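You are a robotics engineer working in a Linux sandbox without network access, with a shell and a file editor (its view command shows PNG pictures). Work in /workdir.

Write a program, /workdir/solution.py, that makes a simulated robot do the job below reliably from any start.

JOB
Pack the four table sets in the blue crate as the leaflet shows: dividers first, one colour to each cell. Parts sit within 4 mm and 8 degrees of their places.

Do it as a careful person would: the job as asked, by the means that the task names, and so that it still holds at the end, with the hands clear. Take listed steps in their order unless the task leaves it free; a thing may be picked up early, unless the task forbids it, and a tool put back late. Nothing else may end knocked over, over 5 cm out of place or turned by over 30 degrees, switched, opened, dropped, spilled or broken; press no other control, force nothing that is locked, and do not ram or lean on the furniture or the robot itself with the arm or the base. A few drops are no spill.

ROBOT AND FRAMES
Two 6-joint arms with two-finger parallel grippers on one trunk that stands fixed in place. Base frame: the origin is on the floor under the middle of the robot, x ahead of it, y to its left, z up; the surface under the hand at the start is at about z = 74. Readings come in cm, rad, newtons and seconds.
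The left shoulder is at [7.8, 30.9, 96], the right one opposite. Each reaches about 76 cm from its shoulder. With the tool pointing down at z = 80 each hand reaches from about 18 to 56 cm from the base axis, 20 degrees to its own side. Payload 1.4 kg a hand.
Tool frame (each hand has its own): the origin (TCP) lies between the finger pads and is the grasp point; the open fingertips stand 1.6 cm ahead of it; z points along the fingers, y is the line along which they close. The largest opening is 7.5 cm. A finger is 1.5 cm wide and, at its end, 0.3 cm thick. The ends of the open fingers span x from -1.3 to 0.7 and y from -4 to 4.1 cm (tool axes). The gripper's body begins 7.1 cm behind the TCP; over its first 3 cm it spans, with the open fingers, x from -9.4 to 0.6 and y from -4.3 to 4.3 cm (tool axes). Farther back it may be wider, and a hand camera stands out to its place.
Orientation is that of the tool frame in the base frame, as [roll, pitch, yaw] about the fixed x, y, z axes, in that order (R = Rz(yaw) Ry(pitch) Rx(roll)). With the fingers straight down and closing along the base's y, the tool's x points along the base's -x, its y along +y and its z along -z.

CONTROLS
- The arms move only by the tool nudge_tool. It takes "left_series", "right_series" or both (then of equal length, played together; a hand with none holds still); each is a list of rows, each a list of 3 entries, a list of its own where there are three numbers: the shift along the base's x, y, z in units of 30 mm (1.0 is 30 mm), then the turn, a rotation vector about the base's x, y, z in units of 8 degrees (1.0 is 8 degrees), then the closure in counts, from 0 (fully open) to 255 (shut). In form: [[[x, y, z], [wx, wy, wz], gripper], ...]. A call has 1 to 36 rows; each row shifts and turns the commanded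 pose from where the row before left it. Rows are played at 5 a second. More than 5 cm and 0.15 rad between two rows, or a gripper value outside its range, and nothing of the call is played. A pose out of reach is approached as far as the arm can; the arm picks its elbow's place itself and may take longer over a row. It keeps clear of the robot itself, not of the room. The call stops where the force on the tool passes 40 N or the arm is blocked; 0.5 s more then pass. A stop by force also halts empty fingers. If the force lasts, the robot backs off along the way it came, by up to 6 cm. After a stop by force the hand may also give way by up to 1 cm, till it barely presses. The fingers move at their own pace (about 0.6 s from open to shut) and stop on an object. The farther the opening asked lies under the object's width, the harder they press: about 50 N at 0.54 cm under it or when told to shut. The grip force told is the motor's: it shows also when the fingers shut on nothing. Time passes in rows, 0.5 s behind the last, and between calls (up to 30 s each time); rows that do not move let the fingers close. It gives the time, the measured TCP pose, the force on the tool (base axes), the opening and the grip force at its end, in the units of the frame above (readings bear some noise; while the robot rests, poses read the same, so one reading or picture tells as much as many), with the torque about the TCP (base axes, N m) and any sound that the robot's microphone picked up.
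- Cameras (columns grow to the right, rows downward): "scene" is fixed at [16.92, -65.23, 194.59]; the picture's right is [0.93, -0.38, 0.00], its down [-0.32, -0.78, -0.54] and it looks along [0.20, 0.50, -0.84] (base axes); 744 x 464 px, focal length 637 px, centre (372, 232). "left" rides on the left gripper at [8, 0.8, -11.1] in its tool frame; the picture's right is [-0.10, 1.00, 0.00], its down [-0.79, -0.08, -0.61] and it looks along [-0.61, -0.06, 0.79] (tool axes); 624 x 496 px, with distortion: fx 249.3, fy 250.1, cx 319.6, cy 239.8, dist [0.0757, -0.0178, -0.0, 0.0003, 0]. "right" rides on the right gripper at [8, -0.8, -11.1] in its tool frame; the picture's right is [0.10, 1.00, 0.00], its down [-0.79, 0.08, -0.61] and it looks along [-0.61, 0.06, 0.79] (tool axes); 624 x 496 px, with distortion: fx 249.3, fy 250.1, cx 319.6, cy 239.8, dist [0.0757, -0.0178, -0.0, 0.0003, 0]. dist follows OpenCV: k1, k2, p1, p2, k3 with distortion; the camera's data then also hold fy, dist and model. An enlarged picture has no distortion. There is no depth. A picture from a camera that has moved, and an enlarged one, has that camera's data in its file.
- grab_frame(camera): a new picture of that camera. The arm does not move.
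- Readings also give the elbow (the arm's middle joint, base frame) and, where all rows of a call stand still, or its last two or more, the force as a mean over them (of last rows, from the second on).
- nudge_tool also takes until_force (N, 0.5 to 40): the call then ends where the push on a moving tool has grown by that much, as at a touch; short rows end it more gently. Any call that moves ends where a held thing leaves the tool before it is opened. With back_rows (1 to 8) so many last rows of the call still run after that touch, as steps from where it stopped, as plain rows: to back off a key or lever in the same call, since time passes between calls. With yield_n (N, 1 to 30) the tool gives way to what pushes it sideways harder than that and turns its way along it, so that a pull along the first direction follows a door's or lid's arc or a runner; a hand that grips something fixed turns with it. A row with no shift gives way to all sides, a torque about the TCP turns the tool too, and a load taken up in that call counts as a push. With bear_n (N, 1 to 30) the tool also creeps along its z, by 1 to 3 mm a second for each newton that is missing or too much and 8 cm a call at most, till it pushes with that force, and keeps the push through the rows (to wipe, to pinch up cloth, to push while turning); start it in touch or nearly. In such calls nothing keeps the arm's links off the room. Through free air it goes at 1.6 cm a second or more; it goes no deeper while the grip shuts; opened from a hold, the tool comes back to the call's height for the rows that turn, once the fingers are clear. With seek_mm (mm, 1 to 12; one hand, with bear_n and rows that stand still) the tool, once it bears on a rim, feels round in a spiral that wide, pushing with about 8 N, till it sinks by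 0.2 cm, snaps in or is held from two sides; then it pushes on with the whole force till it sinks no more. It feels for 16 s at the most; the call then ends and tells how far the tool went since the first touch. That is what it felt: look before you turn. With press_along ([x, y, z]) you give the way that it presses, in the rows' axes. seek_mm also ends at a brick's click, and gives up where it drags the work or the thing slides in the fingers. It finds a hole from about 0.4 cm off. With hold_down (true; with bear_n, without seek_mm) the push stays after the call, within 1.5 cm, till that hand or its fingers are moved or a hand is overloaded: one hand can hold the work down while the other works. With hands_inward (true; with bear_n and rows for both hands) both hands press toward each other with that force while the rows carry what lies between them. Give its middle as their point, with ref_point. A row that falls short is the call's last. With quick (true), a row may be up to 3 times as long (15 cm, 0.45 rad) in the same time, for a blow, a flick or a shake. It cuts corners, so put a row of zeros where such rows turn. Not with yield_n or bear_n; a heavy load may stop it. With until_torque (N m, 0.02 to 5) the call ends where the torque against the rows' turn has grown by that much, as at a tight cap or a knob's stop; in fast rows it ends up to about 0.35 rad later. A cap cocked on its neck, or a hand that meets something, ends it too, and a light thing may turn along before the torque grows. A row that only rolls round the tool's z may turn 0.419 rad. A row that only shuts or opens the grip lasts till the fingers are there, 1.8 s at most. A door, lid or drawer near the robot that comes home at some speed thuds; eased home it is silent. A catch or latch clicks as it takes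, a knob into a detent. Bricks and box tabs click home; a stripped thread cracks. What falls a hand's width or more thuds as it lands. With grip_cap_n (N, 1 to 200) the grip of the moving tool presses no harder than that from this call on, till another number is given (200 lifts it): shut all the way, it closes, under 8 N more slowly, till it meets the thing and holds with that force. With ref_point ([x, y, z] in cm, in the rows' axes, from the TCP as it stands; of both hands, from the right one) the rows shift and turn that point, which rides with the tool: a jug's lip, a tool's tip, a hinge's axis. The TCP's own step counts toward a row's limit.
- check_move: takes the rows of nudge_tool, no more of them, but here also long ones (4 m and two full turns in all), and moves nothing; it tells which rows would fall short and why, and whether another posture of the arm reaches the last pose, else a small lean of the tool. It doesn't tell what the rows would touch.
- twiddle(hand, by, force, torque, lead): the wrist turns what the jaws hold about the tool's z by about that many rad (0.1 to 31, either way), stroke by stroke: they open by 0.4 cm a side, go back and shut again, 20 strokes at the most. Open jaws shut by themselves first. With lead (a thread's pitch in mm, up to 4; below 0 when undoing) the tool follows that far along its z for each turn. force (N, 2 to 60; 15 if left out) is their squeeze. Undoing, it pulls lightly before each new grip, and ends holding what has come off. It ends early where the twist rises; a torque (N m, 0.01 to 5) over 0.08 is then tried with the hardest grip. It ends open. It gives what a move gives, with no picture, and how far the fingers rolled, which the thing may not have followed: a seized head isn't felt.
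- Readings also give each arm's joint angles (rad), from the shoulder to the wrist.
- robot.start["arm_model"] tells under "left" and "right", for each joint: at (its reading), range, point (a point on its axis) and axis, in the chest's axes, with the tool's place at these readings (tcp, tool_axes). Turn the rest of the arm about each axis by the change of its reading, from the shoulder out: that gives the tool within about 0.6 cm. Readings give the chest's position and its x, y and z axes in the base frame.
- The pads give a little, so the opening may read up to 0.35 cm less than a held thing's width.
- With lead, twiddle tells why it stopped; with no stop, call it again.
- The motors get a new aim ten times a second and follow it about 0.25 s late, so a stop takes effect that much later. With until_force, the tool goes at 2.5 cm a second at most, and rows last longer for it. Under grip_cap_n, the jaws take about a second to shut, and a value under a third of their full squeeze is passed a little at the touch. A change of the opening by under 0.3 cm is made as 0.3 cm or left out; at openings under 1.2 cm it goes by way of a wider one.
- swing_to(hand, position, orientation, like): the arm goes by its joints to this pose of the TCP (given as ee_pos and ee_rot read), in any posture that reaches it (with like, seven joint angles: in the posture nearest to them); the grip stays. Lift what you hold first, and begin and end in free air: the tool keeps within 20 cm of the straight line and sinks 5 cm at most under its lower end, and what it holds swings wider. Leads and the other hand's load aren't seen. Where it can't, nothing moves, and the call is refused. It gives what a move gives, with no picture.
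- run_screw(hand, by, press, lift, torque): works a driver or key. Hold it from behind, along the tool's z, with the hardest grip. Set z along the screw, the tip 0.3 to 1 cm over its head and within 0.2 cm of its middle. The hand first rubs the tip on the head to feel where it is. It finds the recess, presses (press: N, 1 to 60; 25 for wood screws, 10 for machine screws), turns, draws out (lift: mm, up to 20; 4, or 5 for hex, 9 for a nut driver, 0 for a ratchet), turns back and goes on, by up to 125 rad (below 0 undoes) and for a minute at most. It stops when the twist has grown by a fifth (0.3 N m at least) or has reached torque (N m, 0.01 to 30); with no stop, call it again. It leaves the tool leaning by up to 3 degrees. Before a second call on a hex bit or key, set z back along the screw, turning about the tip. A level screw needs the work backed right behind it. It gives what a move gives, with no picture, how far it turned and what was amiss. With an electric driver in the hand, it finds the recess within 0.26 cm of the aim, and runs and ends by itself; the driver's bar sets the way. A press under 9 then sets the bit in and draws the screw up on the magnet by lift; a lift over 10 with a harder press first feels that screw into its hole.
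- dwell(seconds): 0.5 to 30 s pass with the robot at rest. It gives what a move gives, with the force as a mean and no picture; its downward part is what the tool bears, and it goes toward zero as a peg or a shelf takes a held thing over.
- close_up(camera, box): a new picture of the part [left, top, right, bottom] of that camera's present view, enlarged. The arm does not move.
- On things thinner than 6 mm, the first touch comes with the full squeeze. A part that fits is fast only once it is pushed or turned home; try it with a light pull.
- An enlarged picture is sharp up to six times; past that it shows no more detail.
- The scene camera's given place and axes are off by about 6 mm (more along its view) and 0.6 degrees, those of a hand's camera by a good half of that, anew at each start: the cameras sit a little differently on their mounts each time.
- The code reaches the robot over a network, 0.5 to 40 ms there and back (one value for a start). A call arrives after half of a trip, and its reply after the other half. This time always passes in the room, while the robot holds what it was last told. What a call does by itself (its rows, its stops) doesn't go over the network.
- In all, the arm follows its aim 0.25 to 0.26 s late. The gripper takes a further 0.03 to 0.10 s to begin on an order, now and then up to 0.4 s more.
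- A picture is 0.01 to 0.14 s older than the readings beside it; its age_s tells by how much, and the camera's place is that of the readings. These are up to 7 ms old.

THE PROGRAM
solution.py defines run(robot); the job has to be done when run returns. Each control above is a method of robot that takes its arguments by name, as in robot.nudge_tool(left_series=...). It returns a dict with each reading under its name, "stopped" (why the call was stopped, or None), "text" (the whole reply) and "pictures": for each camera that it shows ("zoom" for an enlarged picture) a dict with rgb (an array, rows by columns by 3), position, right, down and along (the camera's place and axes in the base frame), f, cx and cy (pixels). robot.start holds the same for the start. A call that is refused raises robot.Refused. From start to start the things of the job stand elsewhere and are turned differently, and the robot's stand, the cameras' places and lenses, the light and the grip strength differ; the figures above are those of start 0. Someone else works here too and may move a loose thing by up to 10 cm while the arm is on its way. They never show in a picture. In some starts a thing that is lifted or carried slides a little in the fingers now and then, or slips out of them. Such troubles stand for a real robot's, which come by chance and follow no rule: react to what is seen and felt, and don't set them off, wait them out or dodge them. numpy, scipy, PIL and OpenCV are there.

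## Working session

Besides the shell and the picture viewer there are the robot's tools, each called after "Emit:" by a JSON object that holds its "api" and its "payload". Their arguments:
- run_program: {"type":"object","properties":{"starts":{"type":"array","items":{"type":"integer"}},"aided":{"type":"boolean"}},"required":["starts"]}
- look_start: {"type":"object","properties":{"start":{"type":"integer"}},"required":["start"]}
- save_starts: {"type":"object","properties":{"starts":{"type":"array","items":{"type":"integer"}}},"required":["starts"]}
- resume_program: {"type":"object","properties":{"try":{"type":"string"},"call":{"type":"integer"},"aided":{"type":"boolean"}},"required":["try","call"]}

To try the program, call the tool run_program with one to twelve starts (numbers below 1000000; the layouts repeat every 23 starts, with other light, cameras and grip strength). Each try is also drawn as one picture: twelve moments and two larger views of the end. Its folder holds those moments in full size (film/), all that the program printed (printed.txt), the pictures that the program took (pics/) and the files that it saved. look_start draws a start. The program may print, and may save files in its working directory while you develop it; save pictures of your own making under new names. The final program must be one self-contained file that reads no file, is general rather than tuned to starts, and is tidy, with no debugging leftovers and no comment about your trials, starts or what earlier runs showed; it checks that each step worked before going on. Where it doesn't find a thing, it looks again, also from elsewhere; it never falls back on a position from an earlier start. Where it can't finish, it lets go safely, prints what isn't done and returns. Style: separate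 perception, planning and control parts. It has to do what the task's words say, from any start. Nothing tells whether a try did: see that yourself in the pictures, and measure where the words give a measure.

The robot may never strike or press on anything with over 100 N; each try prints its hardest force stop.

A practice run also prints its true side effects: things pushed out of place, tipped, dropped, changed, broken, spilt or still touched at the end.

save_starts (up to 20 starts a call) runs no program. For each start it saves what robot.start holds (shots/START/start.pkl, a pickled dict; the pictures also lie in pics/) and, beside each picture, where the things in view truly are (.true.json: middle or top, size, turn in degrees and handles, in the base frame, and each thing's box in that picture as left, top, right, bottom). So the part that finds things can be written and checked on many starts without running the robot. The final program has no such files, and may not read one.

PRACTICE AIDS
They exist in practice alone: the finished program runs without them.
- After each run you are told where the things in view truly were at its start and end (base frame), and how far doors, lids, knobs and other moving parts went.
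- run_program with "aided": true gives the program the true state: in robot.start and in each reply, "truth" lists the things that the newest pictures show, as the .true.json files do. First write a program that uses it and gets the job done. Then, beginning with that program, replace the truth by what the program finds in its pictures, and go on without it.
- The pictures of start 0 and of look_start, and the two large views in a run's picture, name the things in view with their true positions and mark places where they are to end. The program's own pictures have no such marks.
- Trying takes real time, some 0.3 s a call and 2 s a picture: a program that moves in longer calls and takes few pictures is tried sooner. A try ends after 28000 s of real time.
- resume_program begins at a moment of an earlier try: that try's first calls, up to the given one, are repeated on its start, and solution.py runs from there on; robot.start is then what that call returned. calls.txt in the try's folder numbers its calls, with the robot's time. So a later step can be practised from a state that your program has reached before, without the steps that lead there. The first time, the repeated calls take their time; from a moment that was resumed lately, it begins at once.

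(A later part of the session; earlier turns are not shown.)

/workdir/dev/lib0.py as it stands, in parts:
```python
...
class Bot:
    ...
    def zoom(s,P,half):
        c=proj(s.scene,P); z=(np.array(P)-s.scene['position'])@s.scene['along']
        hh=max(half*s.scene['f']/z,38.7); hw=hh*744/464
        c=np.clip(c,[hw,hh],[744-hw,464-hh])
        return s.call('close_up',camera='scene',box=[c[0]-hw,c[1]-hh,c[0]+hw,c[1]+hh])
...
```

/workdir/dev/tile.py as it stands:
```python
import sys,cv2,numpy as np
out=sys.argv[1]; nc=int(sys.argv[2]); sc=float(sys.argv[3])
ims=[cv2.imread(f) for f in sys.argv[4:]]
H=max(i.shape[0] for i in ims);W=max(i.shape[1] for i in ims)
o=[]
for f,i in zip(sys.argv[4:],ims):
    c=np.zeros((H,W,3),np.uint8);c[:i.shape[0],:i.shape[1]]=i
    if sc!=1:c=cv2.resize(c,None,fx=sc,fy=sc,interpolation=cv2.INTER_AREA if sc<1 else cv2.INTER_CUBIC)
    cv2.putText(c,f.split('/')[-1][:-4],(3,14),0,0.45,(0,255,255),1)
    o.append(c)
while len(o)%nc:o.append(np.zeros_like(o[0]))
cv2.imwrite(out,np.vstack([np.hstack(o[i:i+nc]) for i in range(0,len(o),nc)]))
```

View /workdir/dev/a.png

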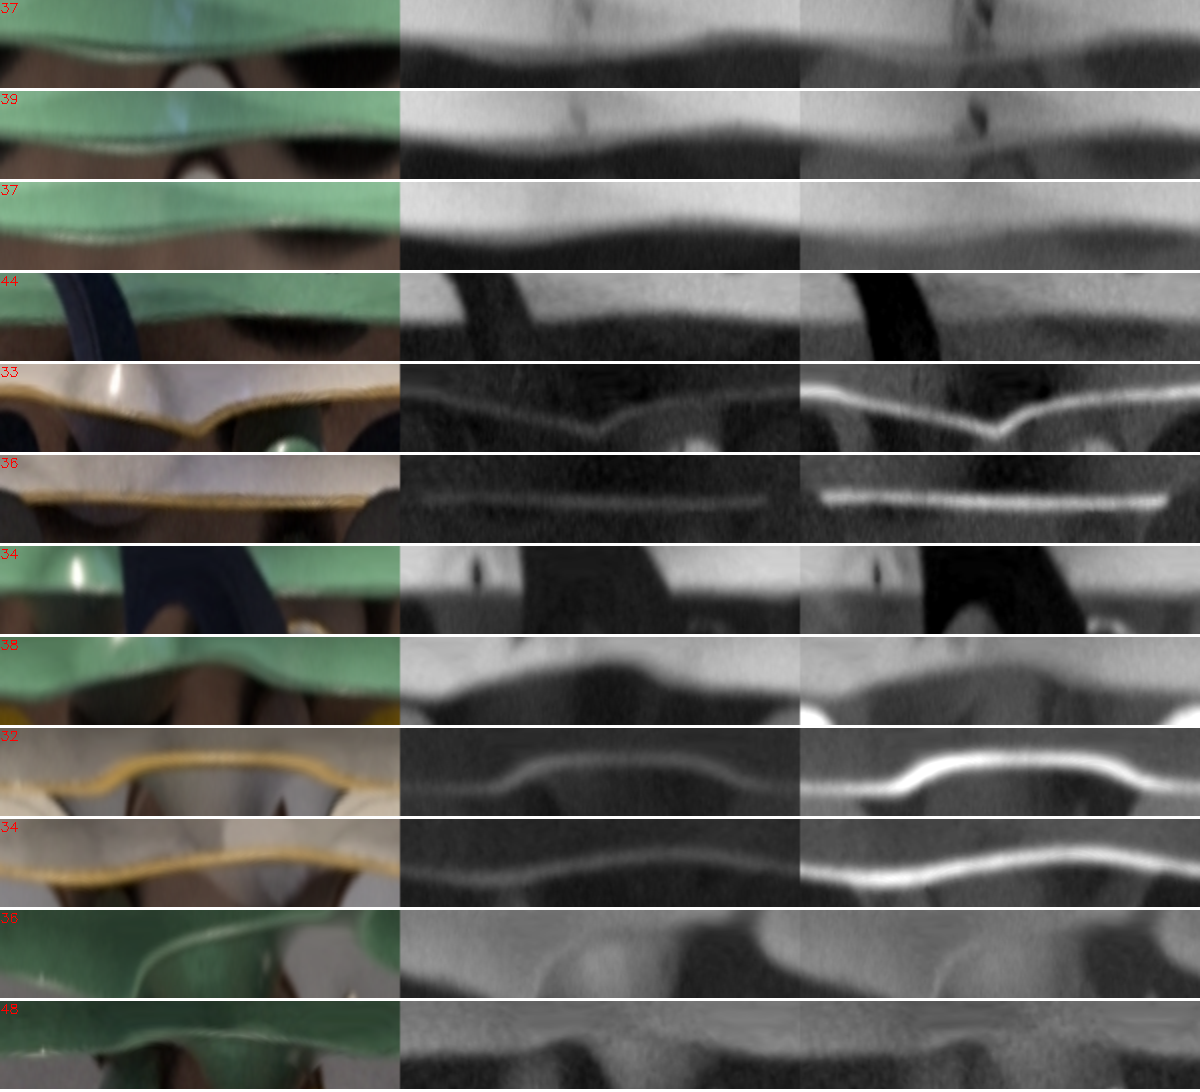

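View /workdir/dev/leaflet.png

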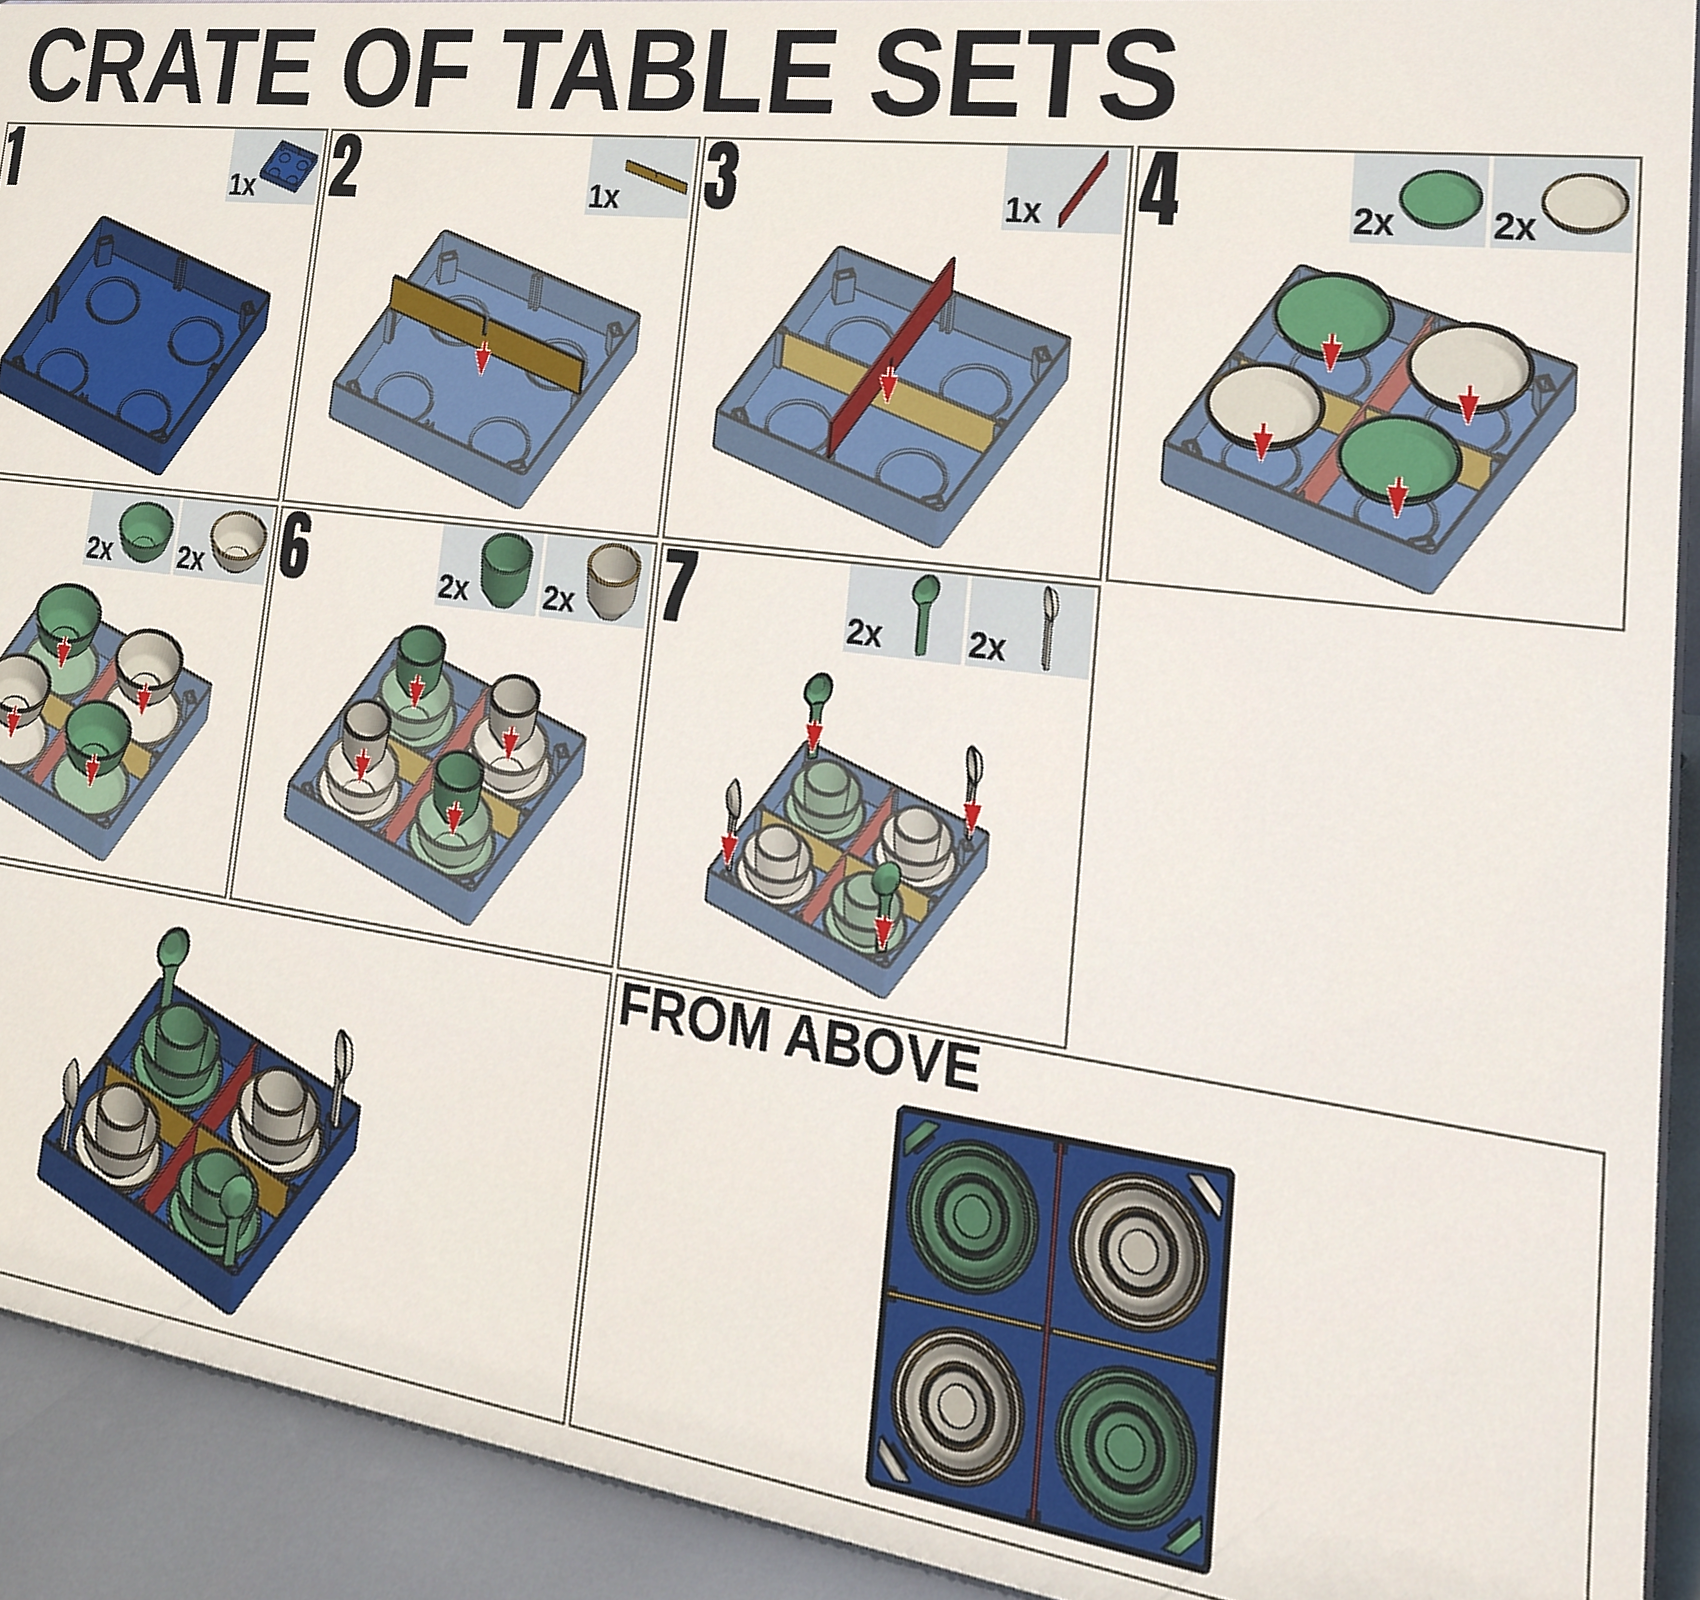

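```bash
cd /workdir; python3 dev/tile.py dev/a.png 2 1 runs/008_start3/pics/007_left.png runs/008_start3/pics/036_left.png start0/pics/000_left.png shots/0/pics/000_right.png; ls shots/0/pics; python3 - <<'E'
import json,glob
for s in range(23):
    t=json.load(open(f'/workdir/shots/{s}/pics/000_scene.true.json'))['things']
    d={}
    for x in t: d.setdefault(x['name'],[]).append(x)
    j=json.load(open(f'/workdir/shots/{s}/pics/000_scene.json'))
    print(s,d['blue crate'][0]['centre'][:2],d['blue crate'][0]['yaw'],'red',[x['centre'][:2] for x in d.get('red divider',[])],'cups',[x['centre'][:2] for x in d.get('white tasting cup',[])],'cam',[round(v) for v in j['position']],round(j['f']))
E
```

```text
000_left.json
000_left.png
000_left.true.json
000_right.json
000_right.png
000_right.true.json
000_scene.json
000_scene.png
000_scene.true.json
0 [44.5, 12.0] -90.0 red [[59.8, -19.0]] cups [[56.8, 53.4], [56.5, 30.0]] cam [17, -65, 195] 637
1 [44.5, 27.0] -90.0 red [[59.8, -4.0]] cups [[57.5, 68.5], [57.5, 45.1]] cam [-73, 108, 197] 637
2 [51.2, 6.9] -90.0 red [[64.2, -25.5]] cups [[62.5, 48.5], [62.5, 25.1]] cam [-32, -87, 214] 637
3 [39.5, 7.0] -90.0 red [[54.8, -24.0]] cups [[52.5, 48.5], [52.5, 25.1]] cam [-45, -97, 202] 637
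4 [48.9, 22.3] -90.0 red [[65.3, -9.1]] cups [[62.5, 63.5], [62.5, 40.1]] cam [18, -58, 167] 449
5 [49.5, 22.0] -90.0 red [[64.1, -10.1]] cups [[62.5, 63.5], [62.5, 40.1]] cam [-2, 126, 220] 637
6 [44.5, 7.0] -90.0 red [[59.6, -23.8]] cups [[57.5, 48.5], [57.5, 25.1]] cam [2, 73, 198] 615
7 [49.5, 27.0] -90.0 red [[64.9, -3.9]] cups [[62.5, 68.5], [62.5, 45.1]] cam [-28, 111, 164] 637
8 [40.9, 12.0] -89.0 red [[59.2, -20.8]] cups [[57.5, 53.5], [57.5, 30.1]] cam [25, -82, 182] 637
9 [43.6, 11.9] -90.0 red [[58.0, -19.4]] cups [[57.5, 53.5], [57.5, 30.1]] cam [-72, -117, 233] 637
10 [49.5, 7.0] -90.0 red [[66.1, -23.8]] cups [[62.5, 48.5], [62.5, 25.1]] cam [-73, 132, 229] 637
11 [49.5, 27.0] -90.0 red [[64.5, -4.4]] cups [[62.5, 68.5], [62.5, 45.1]] cam [11, -43, 175] 637
12 [44.5, 17.0] -90.0 red [[60.4, -14.9]] cups [[56.1, 58.6], [56.4, 35.2]] cam [7, 91, 194] 604
13 [44.5, 22.0] -90.0 red [[59.5, -8.8]] cups [[57.5, 63.5], [57.5, 40.1]] cam [23, 89, 160] 454
14 [49.5, 12.0] -90.0 red [[64.8, -19.0]] cups [[62.5, 53.5], [62.5, 30.1]] cam [20, -15, 180] 524
15 [42.9, 21.7] -92.0 red [[60.3, -9.6]] cups [[57.5, 63.5], [57.5, 40.1]] cam [0, 130, 221] 637
16 [54.4, 26.9] -90.0 red [[63.6, -5.1]] cups [[62.5, 68.5], [62.5, 45.1]] cam [3, 68, 172] 492
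17 [49.2, 16.9] -90.0 red [[59.9, -14.6]] cups [[57.5, 58.5], [57.5, 35.1]] cam [13, 60, 211] 602
18 [39.5, 12.0] -90.0 red [[55.5, -18.7]] cups [[52.5, 53.5], [52.5, 30.1]] cam [-25, 99, 225] 637
19 [44.5, 17.0] -90.0 red [[60.0, -14.4]] cups [[57.5, 58.5], [57.5, 35.1]] cam [13, 41, 179] 469
20 [49.5, 22.0] -90.0 red [[64.8, -9.0]] cups [[62.5, 63.5], [62.5, 40.1]] cam [22, 72, 175] 452
21 [44.5, 27.0] -90.0 red [[58.5, -5.2]] cups [[57.5, 68.5], [57.5, 45.1]] cam [-23, -46, 154] 637
22 [44.5, 22.0] -90.0 red [[59.8, -9.0]] cups [[57.5, 63.5], [57.5, 40.1]] cam [21, 55, 180] 438
```

View /workdir/dev/a.png

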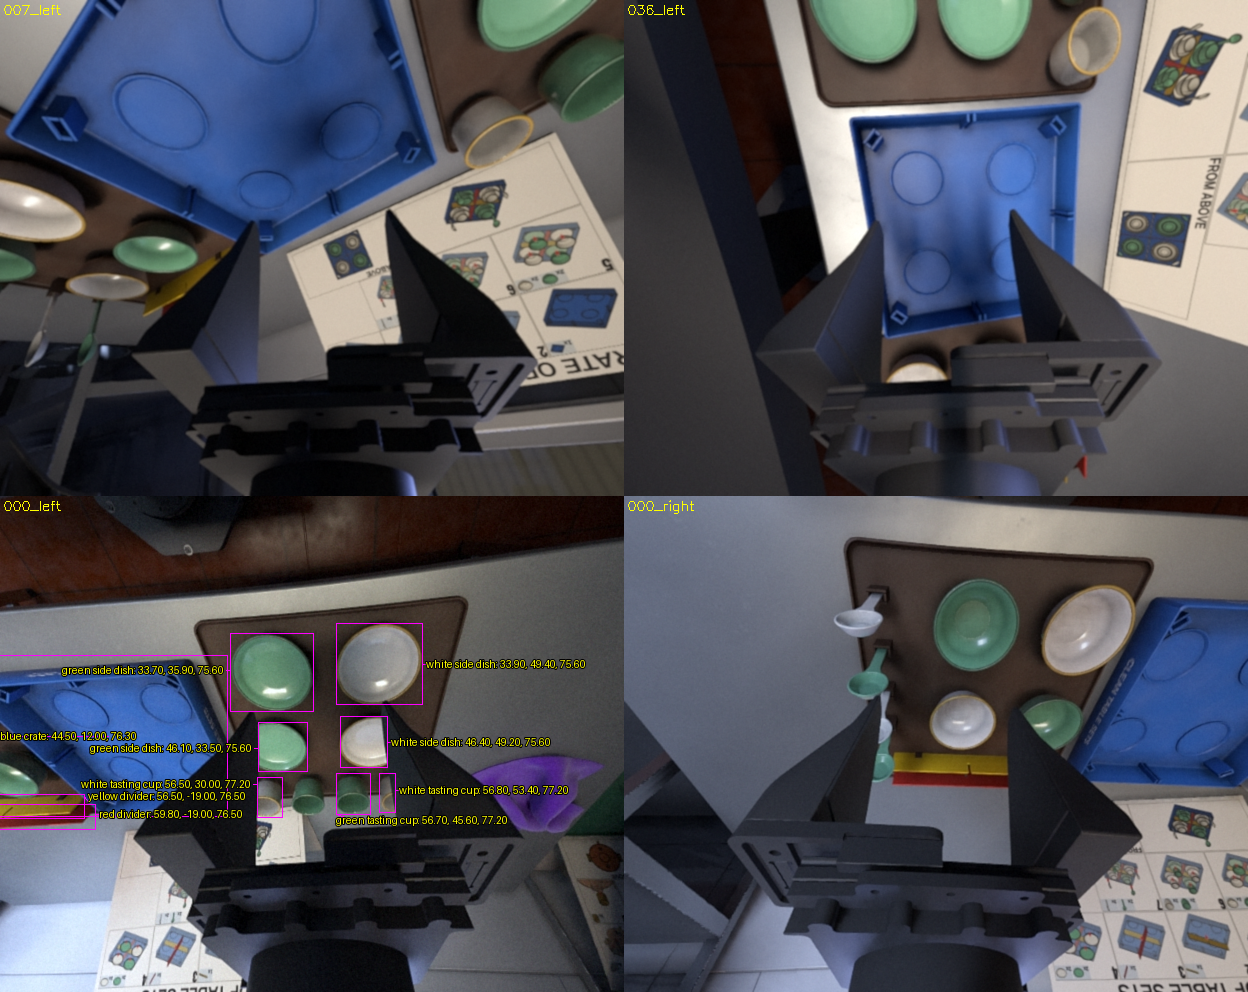

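```bash
cd /workdir; ls runs/00[4567]*/pics | grep png | tr '\n' ' '; python3 - <<'E'
import cv2,numpy as np,glob
fs=sorted(glob.glob('/workdir/runs/00[567]_start11/pics/*zoom.png'))
print(len(fs))
ims=[cv2.resize(cv2.imread(f),(312,248),interpolation=cv2.INTER_AREA) for f in fs[:25]]
for f,i in zip(fs,ims): cv2.putText(i,f.split('/')[3][:3]+f.split('/')[-1][:3],(3,14),0,.45,(0,255,255))
while len(ims)%5: ims.append(ims[0]*0)
cv2.imwrite('/workdir/dev/a.png',np.vstack([np.hstack(ims[i:i+5]) for i in range(0,len(ims),5)]))
E
```

```text
000_left.png 000_right.png 000_scene.png 001_zoom.png 002_zoom.png 003_zoom.png 004_zoom.png 005_zoom.png 006_zoom.png 007_zoom.png 008_zoom.png 009_zoom.png 010_zoom.png 000_left.png 000_right.png 000_scene.png 001_zoom.png 002_zoom.png 003_zoom.png 004_zoom.png 005_zoom.png 006_zoom.png 007_zoom.png 008_zoom.png 000_left.png 000_right.png 000_scene.png 039_left.png 040_zoom.png 041_zoom.png 000_left.png 000_right.png 000_scene.png 002_zoom.png 003_zoom.png 006_zoom.png 007_zoom.png 009_zoom.png 010_left.png 011_zoom.png 015_zoom.png 016_zoom.png 017_zoom.png 018_zoom.png 021_zoom.png 026_left.png 027_zoom.png 028_zoom.png 033_right.png 034_zoom.png 038_right.png 039_zoom.png 040_zoom.png 26
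```

View /workdir/dev/a.png

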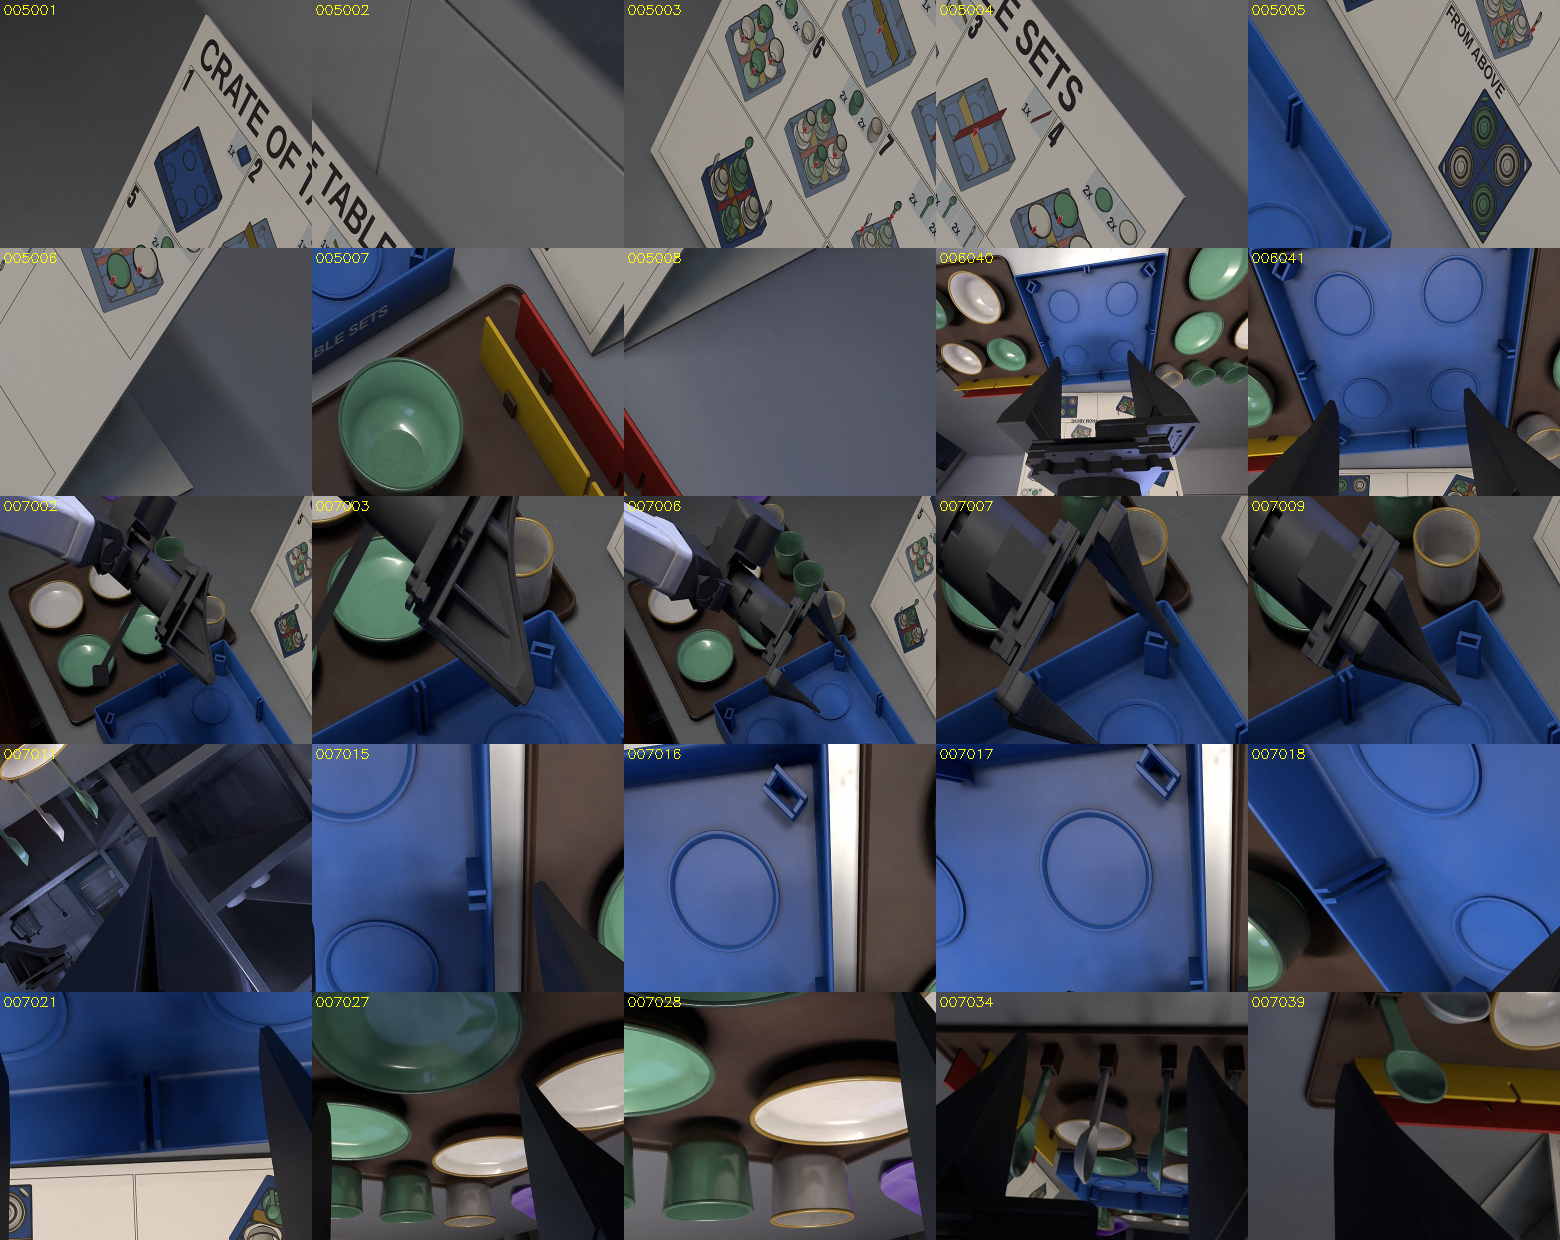

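```bash
cd /workdir; mkdir -p src; cat > src/a_base.py <<'E'
"""Pack four table sets into the blue crate as the leaflet shows.

GEOMETRY    poses, the arms' kinematics, and the shapes of the hand and of the parts
PERCEPTION  finds things in pictures, and tracks them together with the arms' own errors
PLANNING    chooses the arm, the grasp and free paths
CONTROL     drives the soft joints to true poses
TASK        the leaflet's steps, each one checked

Lengths are in cm and angles in rad. A pose is a 4 x 4 matrix. A twist is a small change of a pose in
its own axes: a shift, then a rotation vector.
"""
import itertools
import math
from collections import namedtuple

import cv2
import numpy as np
from scipy.ndimage import gaussian_filter1d, maximum_filter1d
from scipy.spatial import ConvexHull
from scipy.spatial.transform import Rotation

# ======================================================================================================
# GEOMETRY
# ======================================================================================================

DEG = math.pi / 180
X, Y, Z = np.eye(3)
TABLE_Z = 74.0
TRAY_Z = TABLE_Z + 0.4


def shift(x=0.0, y=0.0, z=0.0):
    pose = np.eye(4)
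    pose[:3, 3] = x, y, z
    return pose


def turn(axis, angle):
    """A rotation about the axis named 'x', 'y' or 'z'."""
    i, j = {'x': (1, 2), 'y': (2, 0), 'z': (0, 1)}[axis]
    pose = np.eye(4)
    pose[i, i] = pose[j, j] = math.cos(angle)
    pose[j, i] = math.sin(angle)
    pose[i, j] = -pose[j, i]
    return pose


def inverse(pose):
    result = np.eye(4)
    result[:3, :3] = pose[:3, :3].T
    result[:3, 3] = -pose[:3, 3] @ pose[:3, :3]
    return result


def from_twist(twist):
    pose = shift(*twist[:3])
    pose[:3, :3] = cv2.Rodrigues(np.array(twist[3:], float))[0]
    return pose


def rotation_vector(matrix):
    skew = np.array([matrix[2, 1] - matrix[1, 2], matrix[0, 2] - matrix[2, 0], matrix[1, 0] - matrix[0, 1]]) / 2
    sine, cosine = math.sqrt(skew @ skew), (matrix[0, 0] + matrix[1, 1] + matrix[2, 2] - 1) / 2
    if cosine < -0.99:
        return Rotation.from_matrix(matrix[:3, :3]).as_rotvec()
    return skew * math.atan2(sine, cosine) / sine if sine > 1e-12 else skew


def twist_between(start, end):
    change = inverse(start) @ end
    return np.concatenate([change[:3, 3], rotation_vector(change)])


def apply(pose, points):
    return np.asarray(points) @ pose[:3, :3].T + pose[:3, 3]


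def moved(pose, vector):
    """The pose shifted by a vector that is given in the parent's axes."""
    return shift(*vector) @ pose


def unit(vectors):
    return vectors / (np.linalg.norm(vectors, axis=-1, keepdims=True) + 1e-12)


def ramp(value, zero, one):
    return np.clip((value - zero) / (one - zero), 0, 1)


def tilt_of(pose):
    return math.acos(min(1.0, max(-1.0, pose[2, 2])))


# ------------------------------------------------------------------------------------------------------
# Kinematics: base turn, shoulder, elbow, wrist pitch, wrist yaw, roll
# ------------------------------------------------------------------------------------------------------

HANDS = ('left', 'right')
SIDE = {'left': 1, 'right': -1}
JOINT_LOW = np.array([-2.48, -1.43, 0.36, -1.43, 0.14, -1.95])
JOINT_HIGH = np.array([2.91, 1.95, 2.95, 1.43, 3.0, 1.95])
SHOULDER_OFFSET, UPPER_ARM, FOREARM, WRIST_LINK = 2.0, 26.4, (24.5, 0.0, 6.0), 7.4
WRIST_TO_TOOL = turn('y', math.pi / 2) @ shift(4.4, 0, 16.63)
TOOL_TO_WRIST = inverse(WRIST_TO_TOOL)


def arm_base(hand):
    return np.array([6.0, 30.0 * SIDE[hand], 96.0])


def link_frames(hand, q):
    """The poses of the upper arm, the forearm, the wrist link and the tool."""
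    side = SIDE[hand]
    upper = shift(*arm_base(hand)) @ turn('z', -side * q[0]) @ shift(SHOULDER_OFFSET) @ turn('y', q[1])
    fore = upper @ shift(z=UPPER_ARM) @ turn('y', q[2] - math.pi / 2)
    wrist = fore @ shift(*FOREARM) @ turn('y', q[3])
    flange = wrist @ shift(WRIST_LINK) @ turn('z', side * (q[4] - math.pi / 2)) @ turn('x', -side * q[5])
    return upper, fore, wrist, flange @ WRIST_TO_TOOL


def tool_at(hand, q):
    return link_frames(hand, q)[3]


def joints_for(hand, tool):
    """The joint angles that give a tool pose, whatever their limits; None if it is too far away."""
    side = SIDE[hand]
    flange = tool @ TOOL_TO_WRIST
    centre = flange[:3, 3] - arm_base(hand)
    azimuth = math.atan2(centre[1], centre[0])
    in_plane = turn('z', -azimuth) @ flange
    yaw = math.asin(min(1.0, max(-1.0, in_plane[1, 0])))
    pitch = math.atan2(-in_plane[2, 0], in_plane[0, 0])
    out = math.hypot(centre[0], centre[1]) - SHOULDER_OFFSET - WRIST_LINK * math.cos(pitch)
    up = centre[2] + WRIST_LINK * math.sin(pitch)
    forearm = math.hypot(*FOREARM)
    cosine = (out ** 2 + up ** 2 - UPPER_ARM ** 2 - forearm ** 2) / (2 * UPPER_ARM * forearm)
    if abs(cosine) > 1:
        return None
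    bend = math.acos(cosine)
    shoulder = math.atan2(out, up) - math.atan2(forearm * math.sin(bend), UPPER_ARM + forearm * cosine)
    elbow = bend + math.atan2(FOREARM[2], FOREARM[0])
    roll = turn('z', -yaw) @ turn('y', -pitch) @ in_plane
    return np.array([-side * azimuth, shoulder, elbow, pitch - shoulder - elbow + math.pi / 2,
                     math.pi / 2 + side * yaw, -side * math.atan2(roll[2, 1], roll[1, 1])])


def joint_room(q):
    """How far the joints are from their nearest limit; negative beyond it or out of reach."""
    return -1.0 if q is None else min((q - JOINT_LOW).min(), (JOINT_HIGH - q).min())


def gravity_torques(hand, q):
    """The torque (N m) that the arm's own weight puts on each joint."""
    upper, fore, wrist, tool = link_frames(hand, q)
    pivots = [upper[:3, 3], fore[:3, 3], wrist[:3, 3], apply(wrist, WRIST_LINK * X)]
    axes = [upper[:3, 1]] * 3 + [SIDE[hand] * wrist[:3, 2]]
    centres = np.array([(pivots[0] + pivots[1]) / 2, (pivots[1] + pivots[2]) / 2, pivots[3],
                        pivots[3] + 6.4 * tool[:3, 2]])
    weights = 0.0981 * np.array([1.47, 0.98, 0.47, 1.1])
    torques = np.zeros(6)
    for i, (pivot, axis) in enumerate(zip(pivots, axes)):
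        lever = weights[i:] @ (centres[i:] - pivot)
        torques[i + 1] = lever[0] * axis[1] - lever[1] * axis[0]
    return torques
E
cat > dev/fr.py <<'E'
import pickle,sys
exec(open('/workdir/src/a_base.py').read())
np.set_printoptions(precision=1,suppress=True,linewidth=170)
def P(p,R):
    T=shift(*p);T[:3,:3]=R;return T
for run in ('008_start3','008_start6'):
    L=pickle.load(open(f'/workdir/runs/{run}/log.pkl','rb'))
    for h in HANDS:
        S=[]
        for n,(name,k,e,dt,cmd) in enumerate(L):
            if h+'_ee_pos' not in e: continue
            q=joints_for(h,P(e[h+'_ee_pos'],Rotation.from_euler('xyz',e[h+'_ee_rot']).as_matrix())); qc=joints_for(h,P(*cmd[h]))
            if S and np.allclose(S[-1][1],qc): S[-1]=(q,qc,e['time'])
            else: S.append((q,qc,e['time']))
        q=np.array([s[0] for s in S]);qc=np.array([s[1] for s in S]); g=np.array([gravity_torques(h,x) for x in q])
        dq=np.diff(q,axis=0); lag=(qc-q)[1:]*1000; g=g[1:]
        print(run,h,len(S))
        for j in range(6):
            m=(abs(dq[:,j])>.03)&(abs(lag[:,j])<60)&(qc[1:,3]<1.43); s=np.sign(dq[m,j]); t=g[m,j]
            A=np.c_[s,s*abs(t),t] if j in(1,2,3,4) else np.c_[s]
            from scipy.optimize import least_squares
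            r=least_squares(lambda x:A@x-lag[m,j],np.zeros(A.shape[1]),loss='soft_l1')
            print('  J',j+1,m.sum(),r.x,'rms %.1f med %.1f'%(np.std(r.fun),np.median(abs(r.fun))),'tau',t.min().round(1),t.max().round(1))
E
python3 dev/fr.py
```

```text
008_start3 left 46
  J 1 18 [4.6] rms 3.1 med 2.0 tau 0.0 0.0
  J 2 19 [6.9 1.5 0.1] rms 6.2 med 2.7 tau 6.0 10.7
  J 3 21 [-83.5  19.3  -2.1] rms 9.7 med 5.7 tau 4.6 5.6
  J 4 26 [9.3 8.5 5. ] rms 4.0 med 2.7 tau -0.3 0.7
  J 5 20 [ 7.7 20.3 -5.3] rms 1.9 med 1.2 tau -0.4 0.3
  J 6 22 [10.6] rms 3.1 med 2.6 tau 0.0 0.0
008_start3 right 37
  J 1 11 [6.4] rms 3.0 med 1.1 tau 0.0 0.0
  J 2 14 [-5.2  2.6 -0.8] rms 3.5 med 0.6 tau 7.4 11.6
  J 3 10 [11.   0.2  0.3] rms 6.9 med 2.0 tau 5.0 6.1
  J 4 20 [8.8 7.6 3.1] rms 4.8 med 3.1 tau -0.2 1.5
  J 5 14 [12.7  8.2 -4.7] rms 4.6 med 2.3 tau -0.3 0.3
  J 6 13 [11.6] rms 6.9 med 1.2 tau 0.0 0.0
008_start6 left 46
  J 1 15 [3.7] rms 1.8 med 2.1 tau 0.0 0.0
  J 2 20 [-2.9  2.6 -0.3] rms 3.4 med 1.5 tau 6.1 11.4
  J 3 20 [21.7 -1.2 -0.6] rms 5.9 med 3.1 tau 4.8 5.9
  J 4 21 [ 9.2  5.1 -1.8] rms 5.0 med 3.4 tau -0.3 0.8
  J 5 20 [10.8 11.5 -9. ] rms 2.0 med 1.4 tau -0.4 0.3
  J 6 21 [7.5] rms 2.8 med 2.5 tau 0.0 0.0
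008_start6 right 37
  J 1 10 [3.6] rms 2.9 med 2.9 tau 0.0 0.0
  J 2 14 [16.2  0.6 -0.2] rms 4.8 med 2.0 tau 5.8 12.5
  J 3 16 [-27.8   6.8  -0.5] rms 11.5 med 7.4 tau 5.1 6.2
  J 4 15 [ 5.8 19.4  4. ] rms 4.8 med 3.9 tau -0.0 0.9
  J 5 12 [ 9.8 11.  -0.2] rms 2.1 med 0.7 tau -0.3 0.3
  J 6 13 [10.7] rms 3.8 med 1.8 tau 0.0 0.0
```

```bash
cd /workdir; cat > dev/fr2.py <<'E'
import pickle,sys
exec(open('/workdir/src/a_base.py').read())
np.set_printoptions(precision=1,suppress=True,linewidth=170,formatter={'float':lambda v:'%6.1f'%v})
def P(p,R):
    T=shift(*p);T[:3,:3]=R;return T
L=pickle.load(open(f'/workdir/runs/008_start6/log.pkl','rb'))
h='left';prev=None;c=0
for n,(name,k,e,dt,cmd) in enumerate(L):
    if h+'_ee_pos' not in e: continue
    q=joints_for(h,P(e[h+'_ee_pos'],Rotation.from_euler('xyz',e[h+'_ee_rot']).as_matrix())); qc=joints_for(h,P(*cmd[h]))
    if prev is not None and (h+'_series' in k or name=='dwell') and (n<16 or 1e-6<abs(qc-prev[1]).max()<.02):
        print(n,name[:5],e['time'],'dc',(qc-prev[1])*1000,'dq',(q-prev[0])*1000,'lag',(qc-q)*1000)
    prev=q,qc
E
python3 dev/fr2.py | head -50
```

```text
1 nudge 3.3 dc [ 901.4  258.0 -121.6 -509.9  162.4  363.4] dq [ 894.9  229.5  -90.9 -494.7  139.2  338.1] lag [   5.0   18.8  -21.5  -23.8   21.6   18.2]
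2 dwell 4.3 dc [   0.0    0.0    0.0    0.0    0.0    0.0] dq [   5.7    1.7   -2.5   -9.3    9.7   13.0] lag [  -0.7   17.1  -18.9  -14.5   11.9    5.1]
3 dwell 5.3 dc [   0.0    0.0    0.0    0.0    0.0    0.0] dq [   0.1   -0.3    0.2   -0.7    0.4    1.1] lag [  -0.8   17.4  -19.1  -13.8   11.5    4.1]
4 dwell 6.8 dc [   0.0    0.0    0.0    0.0    0.0    0.0] dq [  -0.0    0.7   -1.4    0.7   -0.0   -0.0] lag [  -0.8   16.7  -17.7  -14.5   11.5    4.1]
6 nudge 7.5 dc [  -7.8   -6.4    0.2  -11.0   25.9   20.1] dq [  -4.3   -1.4   -0.2   -7.3   14.6   12.0] lag [  -4.3   11.7  -17.3  -18.1   22.7   12.2]
7 dwell 8.5 dc [   0.0    0.0    0.0    0.0    0.0    0.0] dq [   0.2    1.7   -2.6   -4.5   10.5    8.7] lag [  -4.5    9.9  -14.7  -13.6   12.3    3.6]
8 dwell 9.5 dc [   0.0    0.0    0.0    0.0    0.0    0.0] dq [  -0.1    0.3   -0.4    0.1   -0.0   -0.1] lag [  -4.4    9.6  -14.2  -13.7   12.3    3.7]
9 nudge 10.3 dc [ -27.1  -47.2   -4.4  -16.9    4.3    4.3] dq [ -28.1  -12.7   -0.5  -14.8    0.7   -0.4] lag [  -3.3  -24.9  -18.1  -15.8   15.9    8.5]
10 dwell 11.3 dc [   0.0    0.0    0.0    0.0    0.0    0.0] dq [  -0.2   -2.7    0.9   -5.0    2.5    0.7] lag [  -3.2  -22.2  -19.0  -10.8   13.4    7.8]
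11 dwell 12.3 dc [   0.0    0.0    0.0    0.0    0.0    0.0] dq [  -0.3    0.5   -1.5    0.9   -0.1   -0.2] lag [  -2.9  -22.7  -17.5  -11.7   13.5    8.0]
12 nudge 13.0 dc [  21.2  -27.8   -9.4   81.7   12.9   13.3] dq [   9.4  -21.6  -11.8   44.4    8.8    9.9] lag [   8.8  -28.9  -15.1   25.6   17.6   11.4]
13 dwell 14.0 dc [   0.0    0.0    0.0    0.0    0.0    0.0] dq [   2.8   -4.9    3.0   12.5    2.7    2.8] lag [   6.0  -24.0  -18.1   13.1   14.9    8.5]
14 dwell 15.0 dc [   0.0    0.0    0.0    0.0    0.0    0.0] dq [   0.1    0.5   -1.0    0.6    0.0    0.1] lag [   5.9  -24.4  -17.1   12.5   14.9    8.4]
57 nudge 57.9 dc [   0.6   -7.3   18.8  -12.9   -2.7  -13.3] dq [   1.3   -8.7    2.9  -13.9    0.7  -12.9] lag [  -1.7  -28.7    1.6  -13.9   -3.5  -14.5]
72 nudge 70.8 dc [   3.2   -8.5   -1.5    9.8  -14.9   13.6] dq [   0.2   -0.3   -6.2    1.4   -1.7    0.7] lag [  -2.8    7.1  -15.9    1.1    8.2    8.5]
114 nudge 113.0 dc [  -5.0    5.1   15.3    3.0  -15.9  -11.1] dq [  -1.2    1.0   12.1   -4.6   -3.2   -7.0] lag [   1.7  -13.5   14.7  -10.1  -17.5   -9.5]
```

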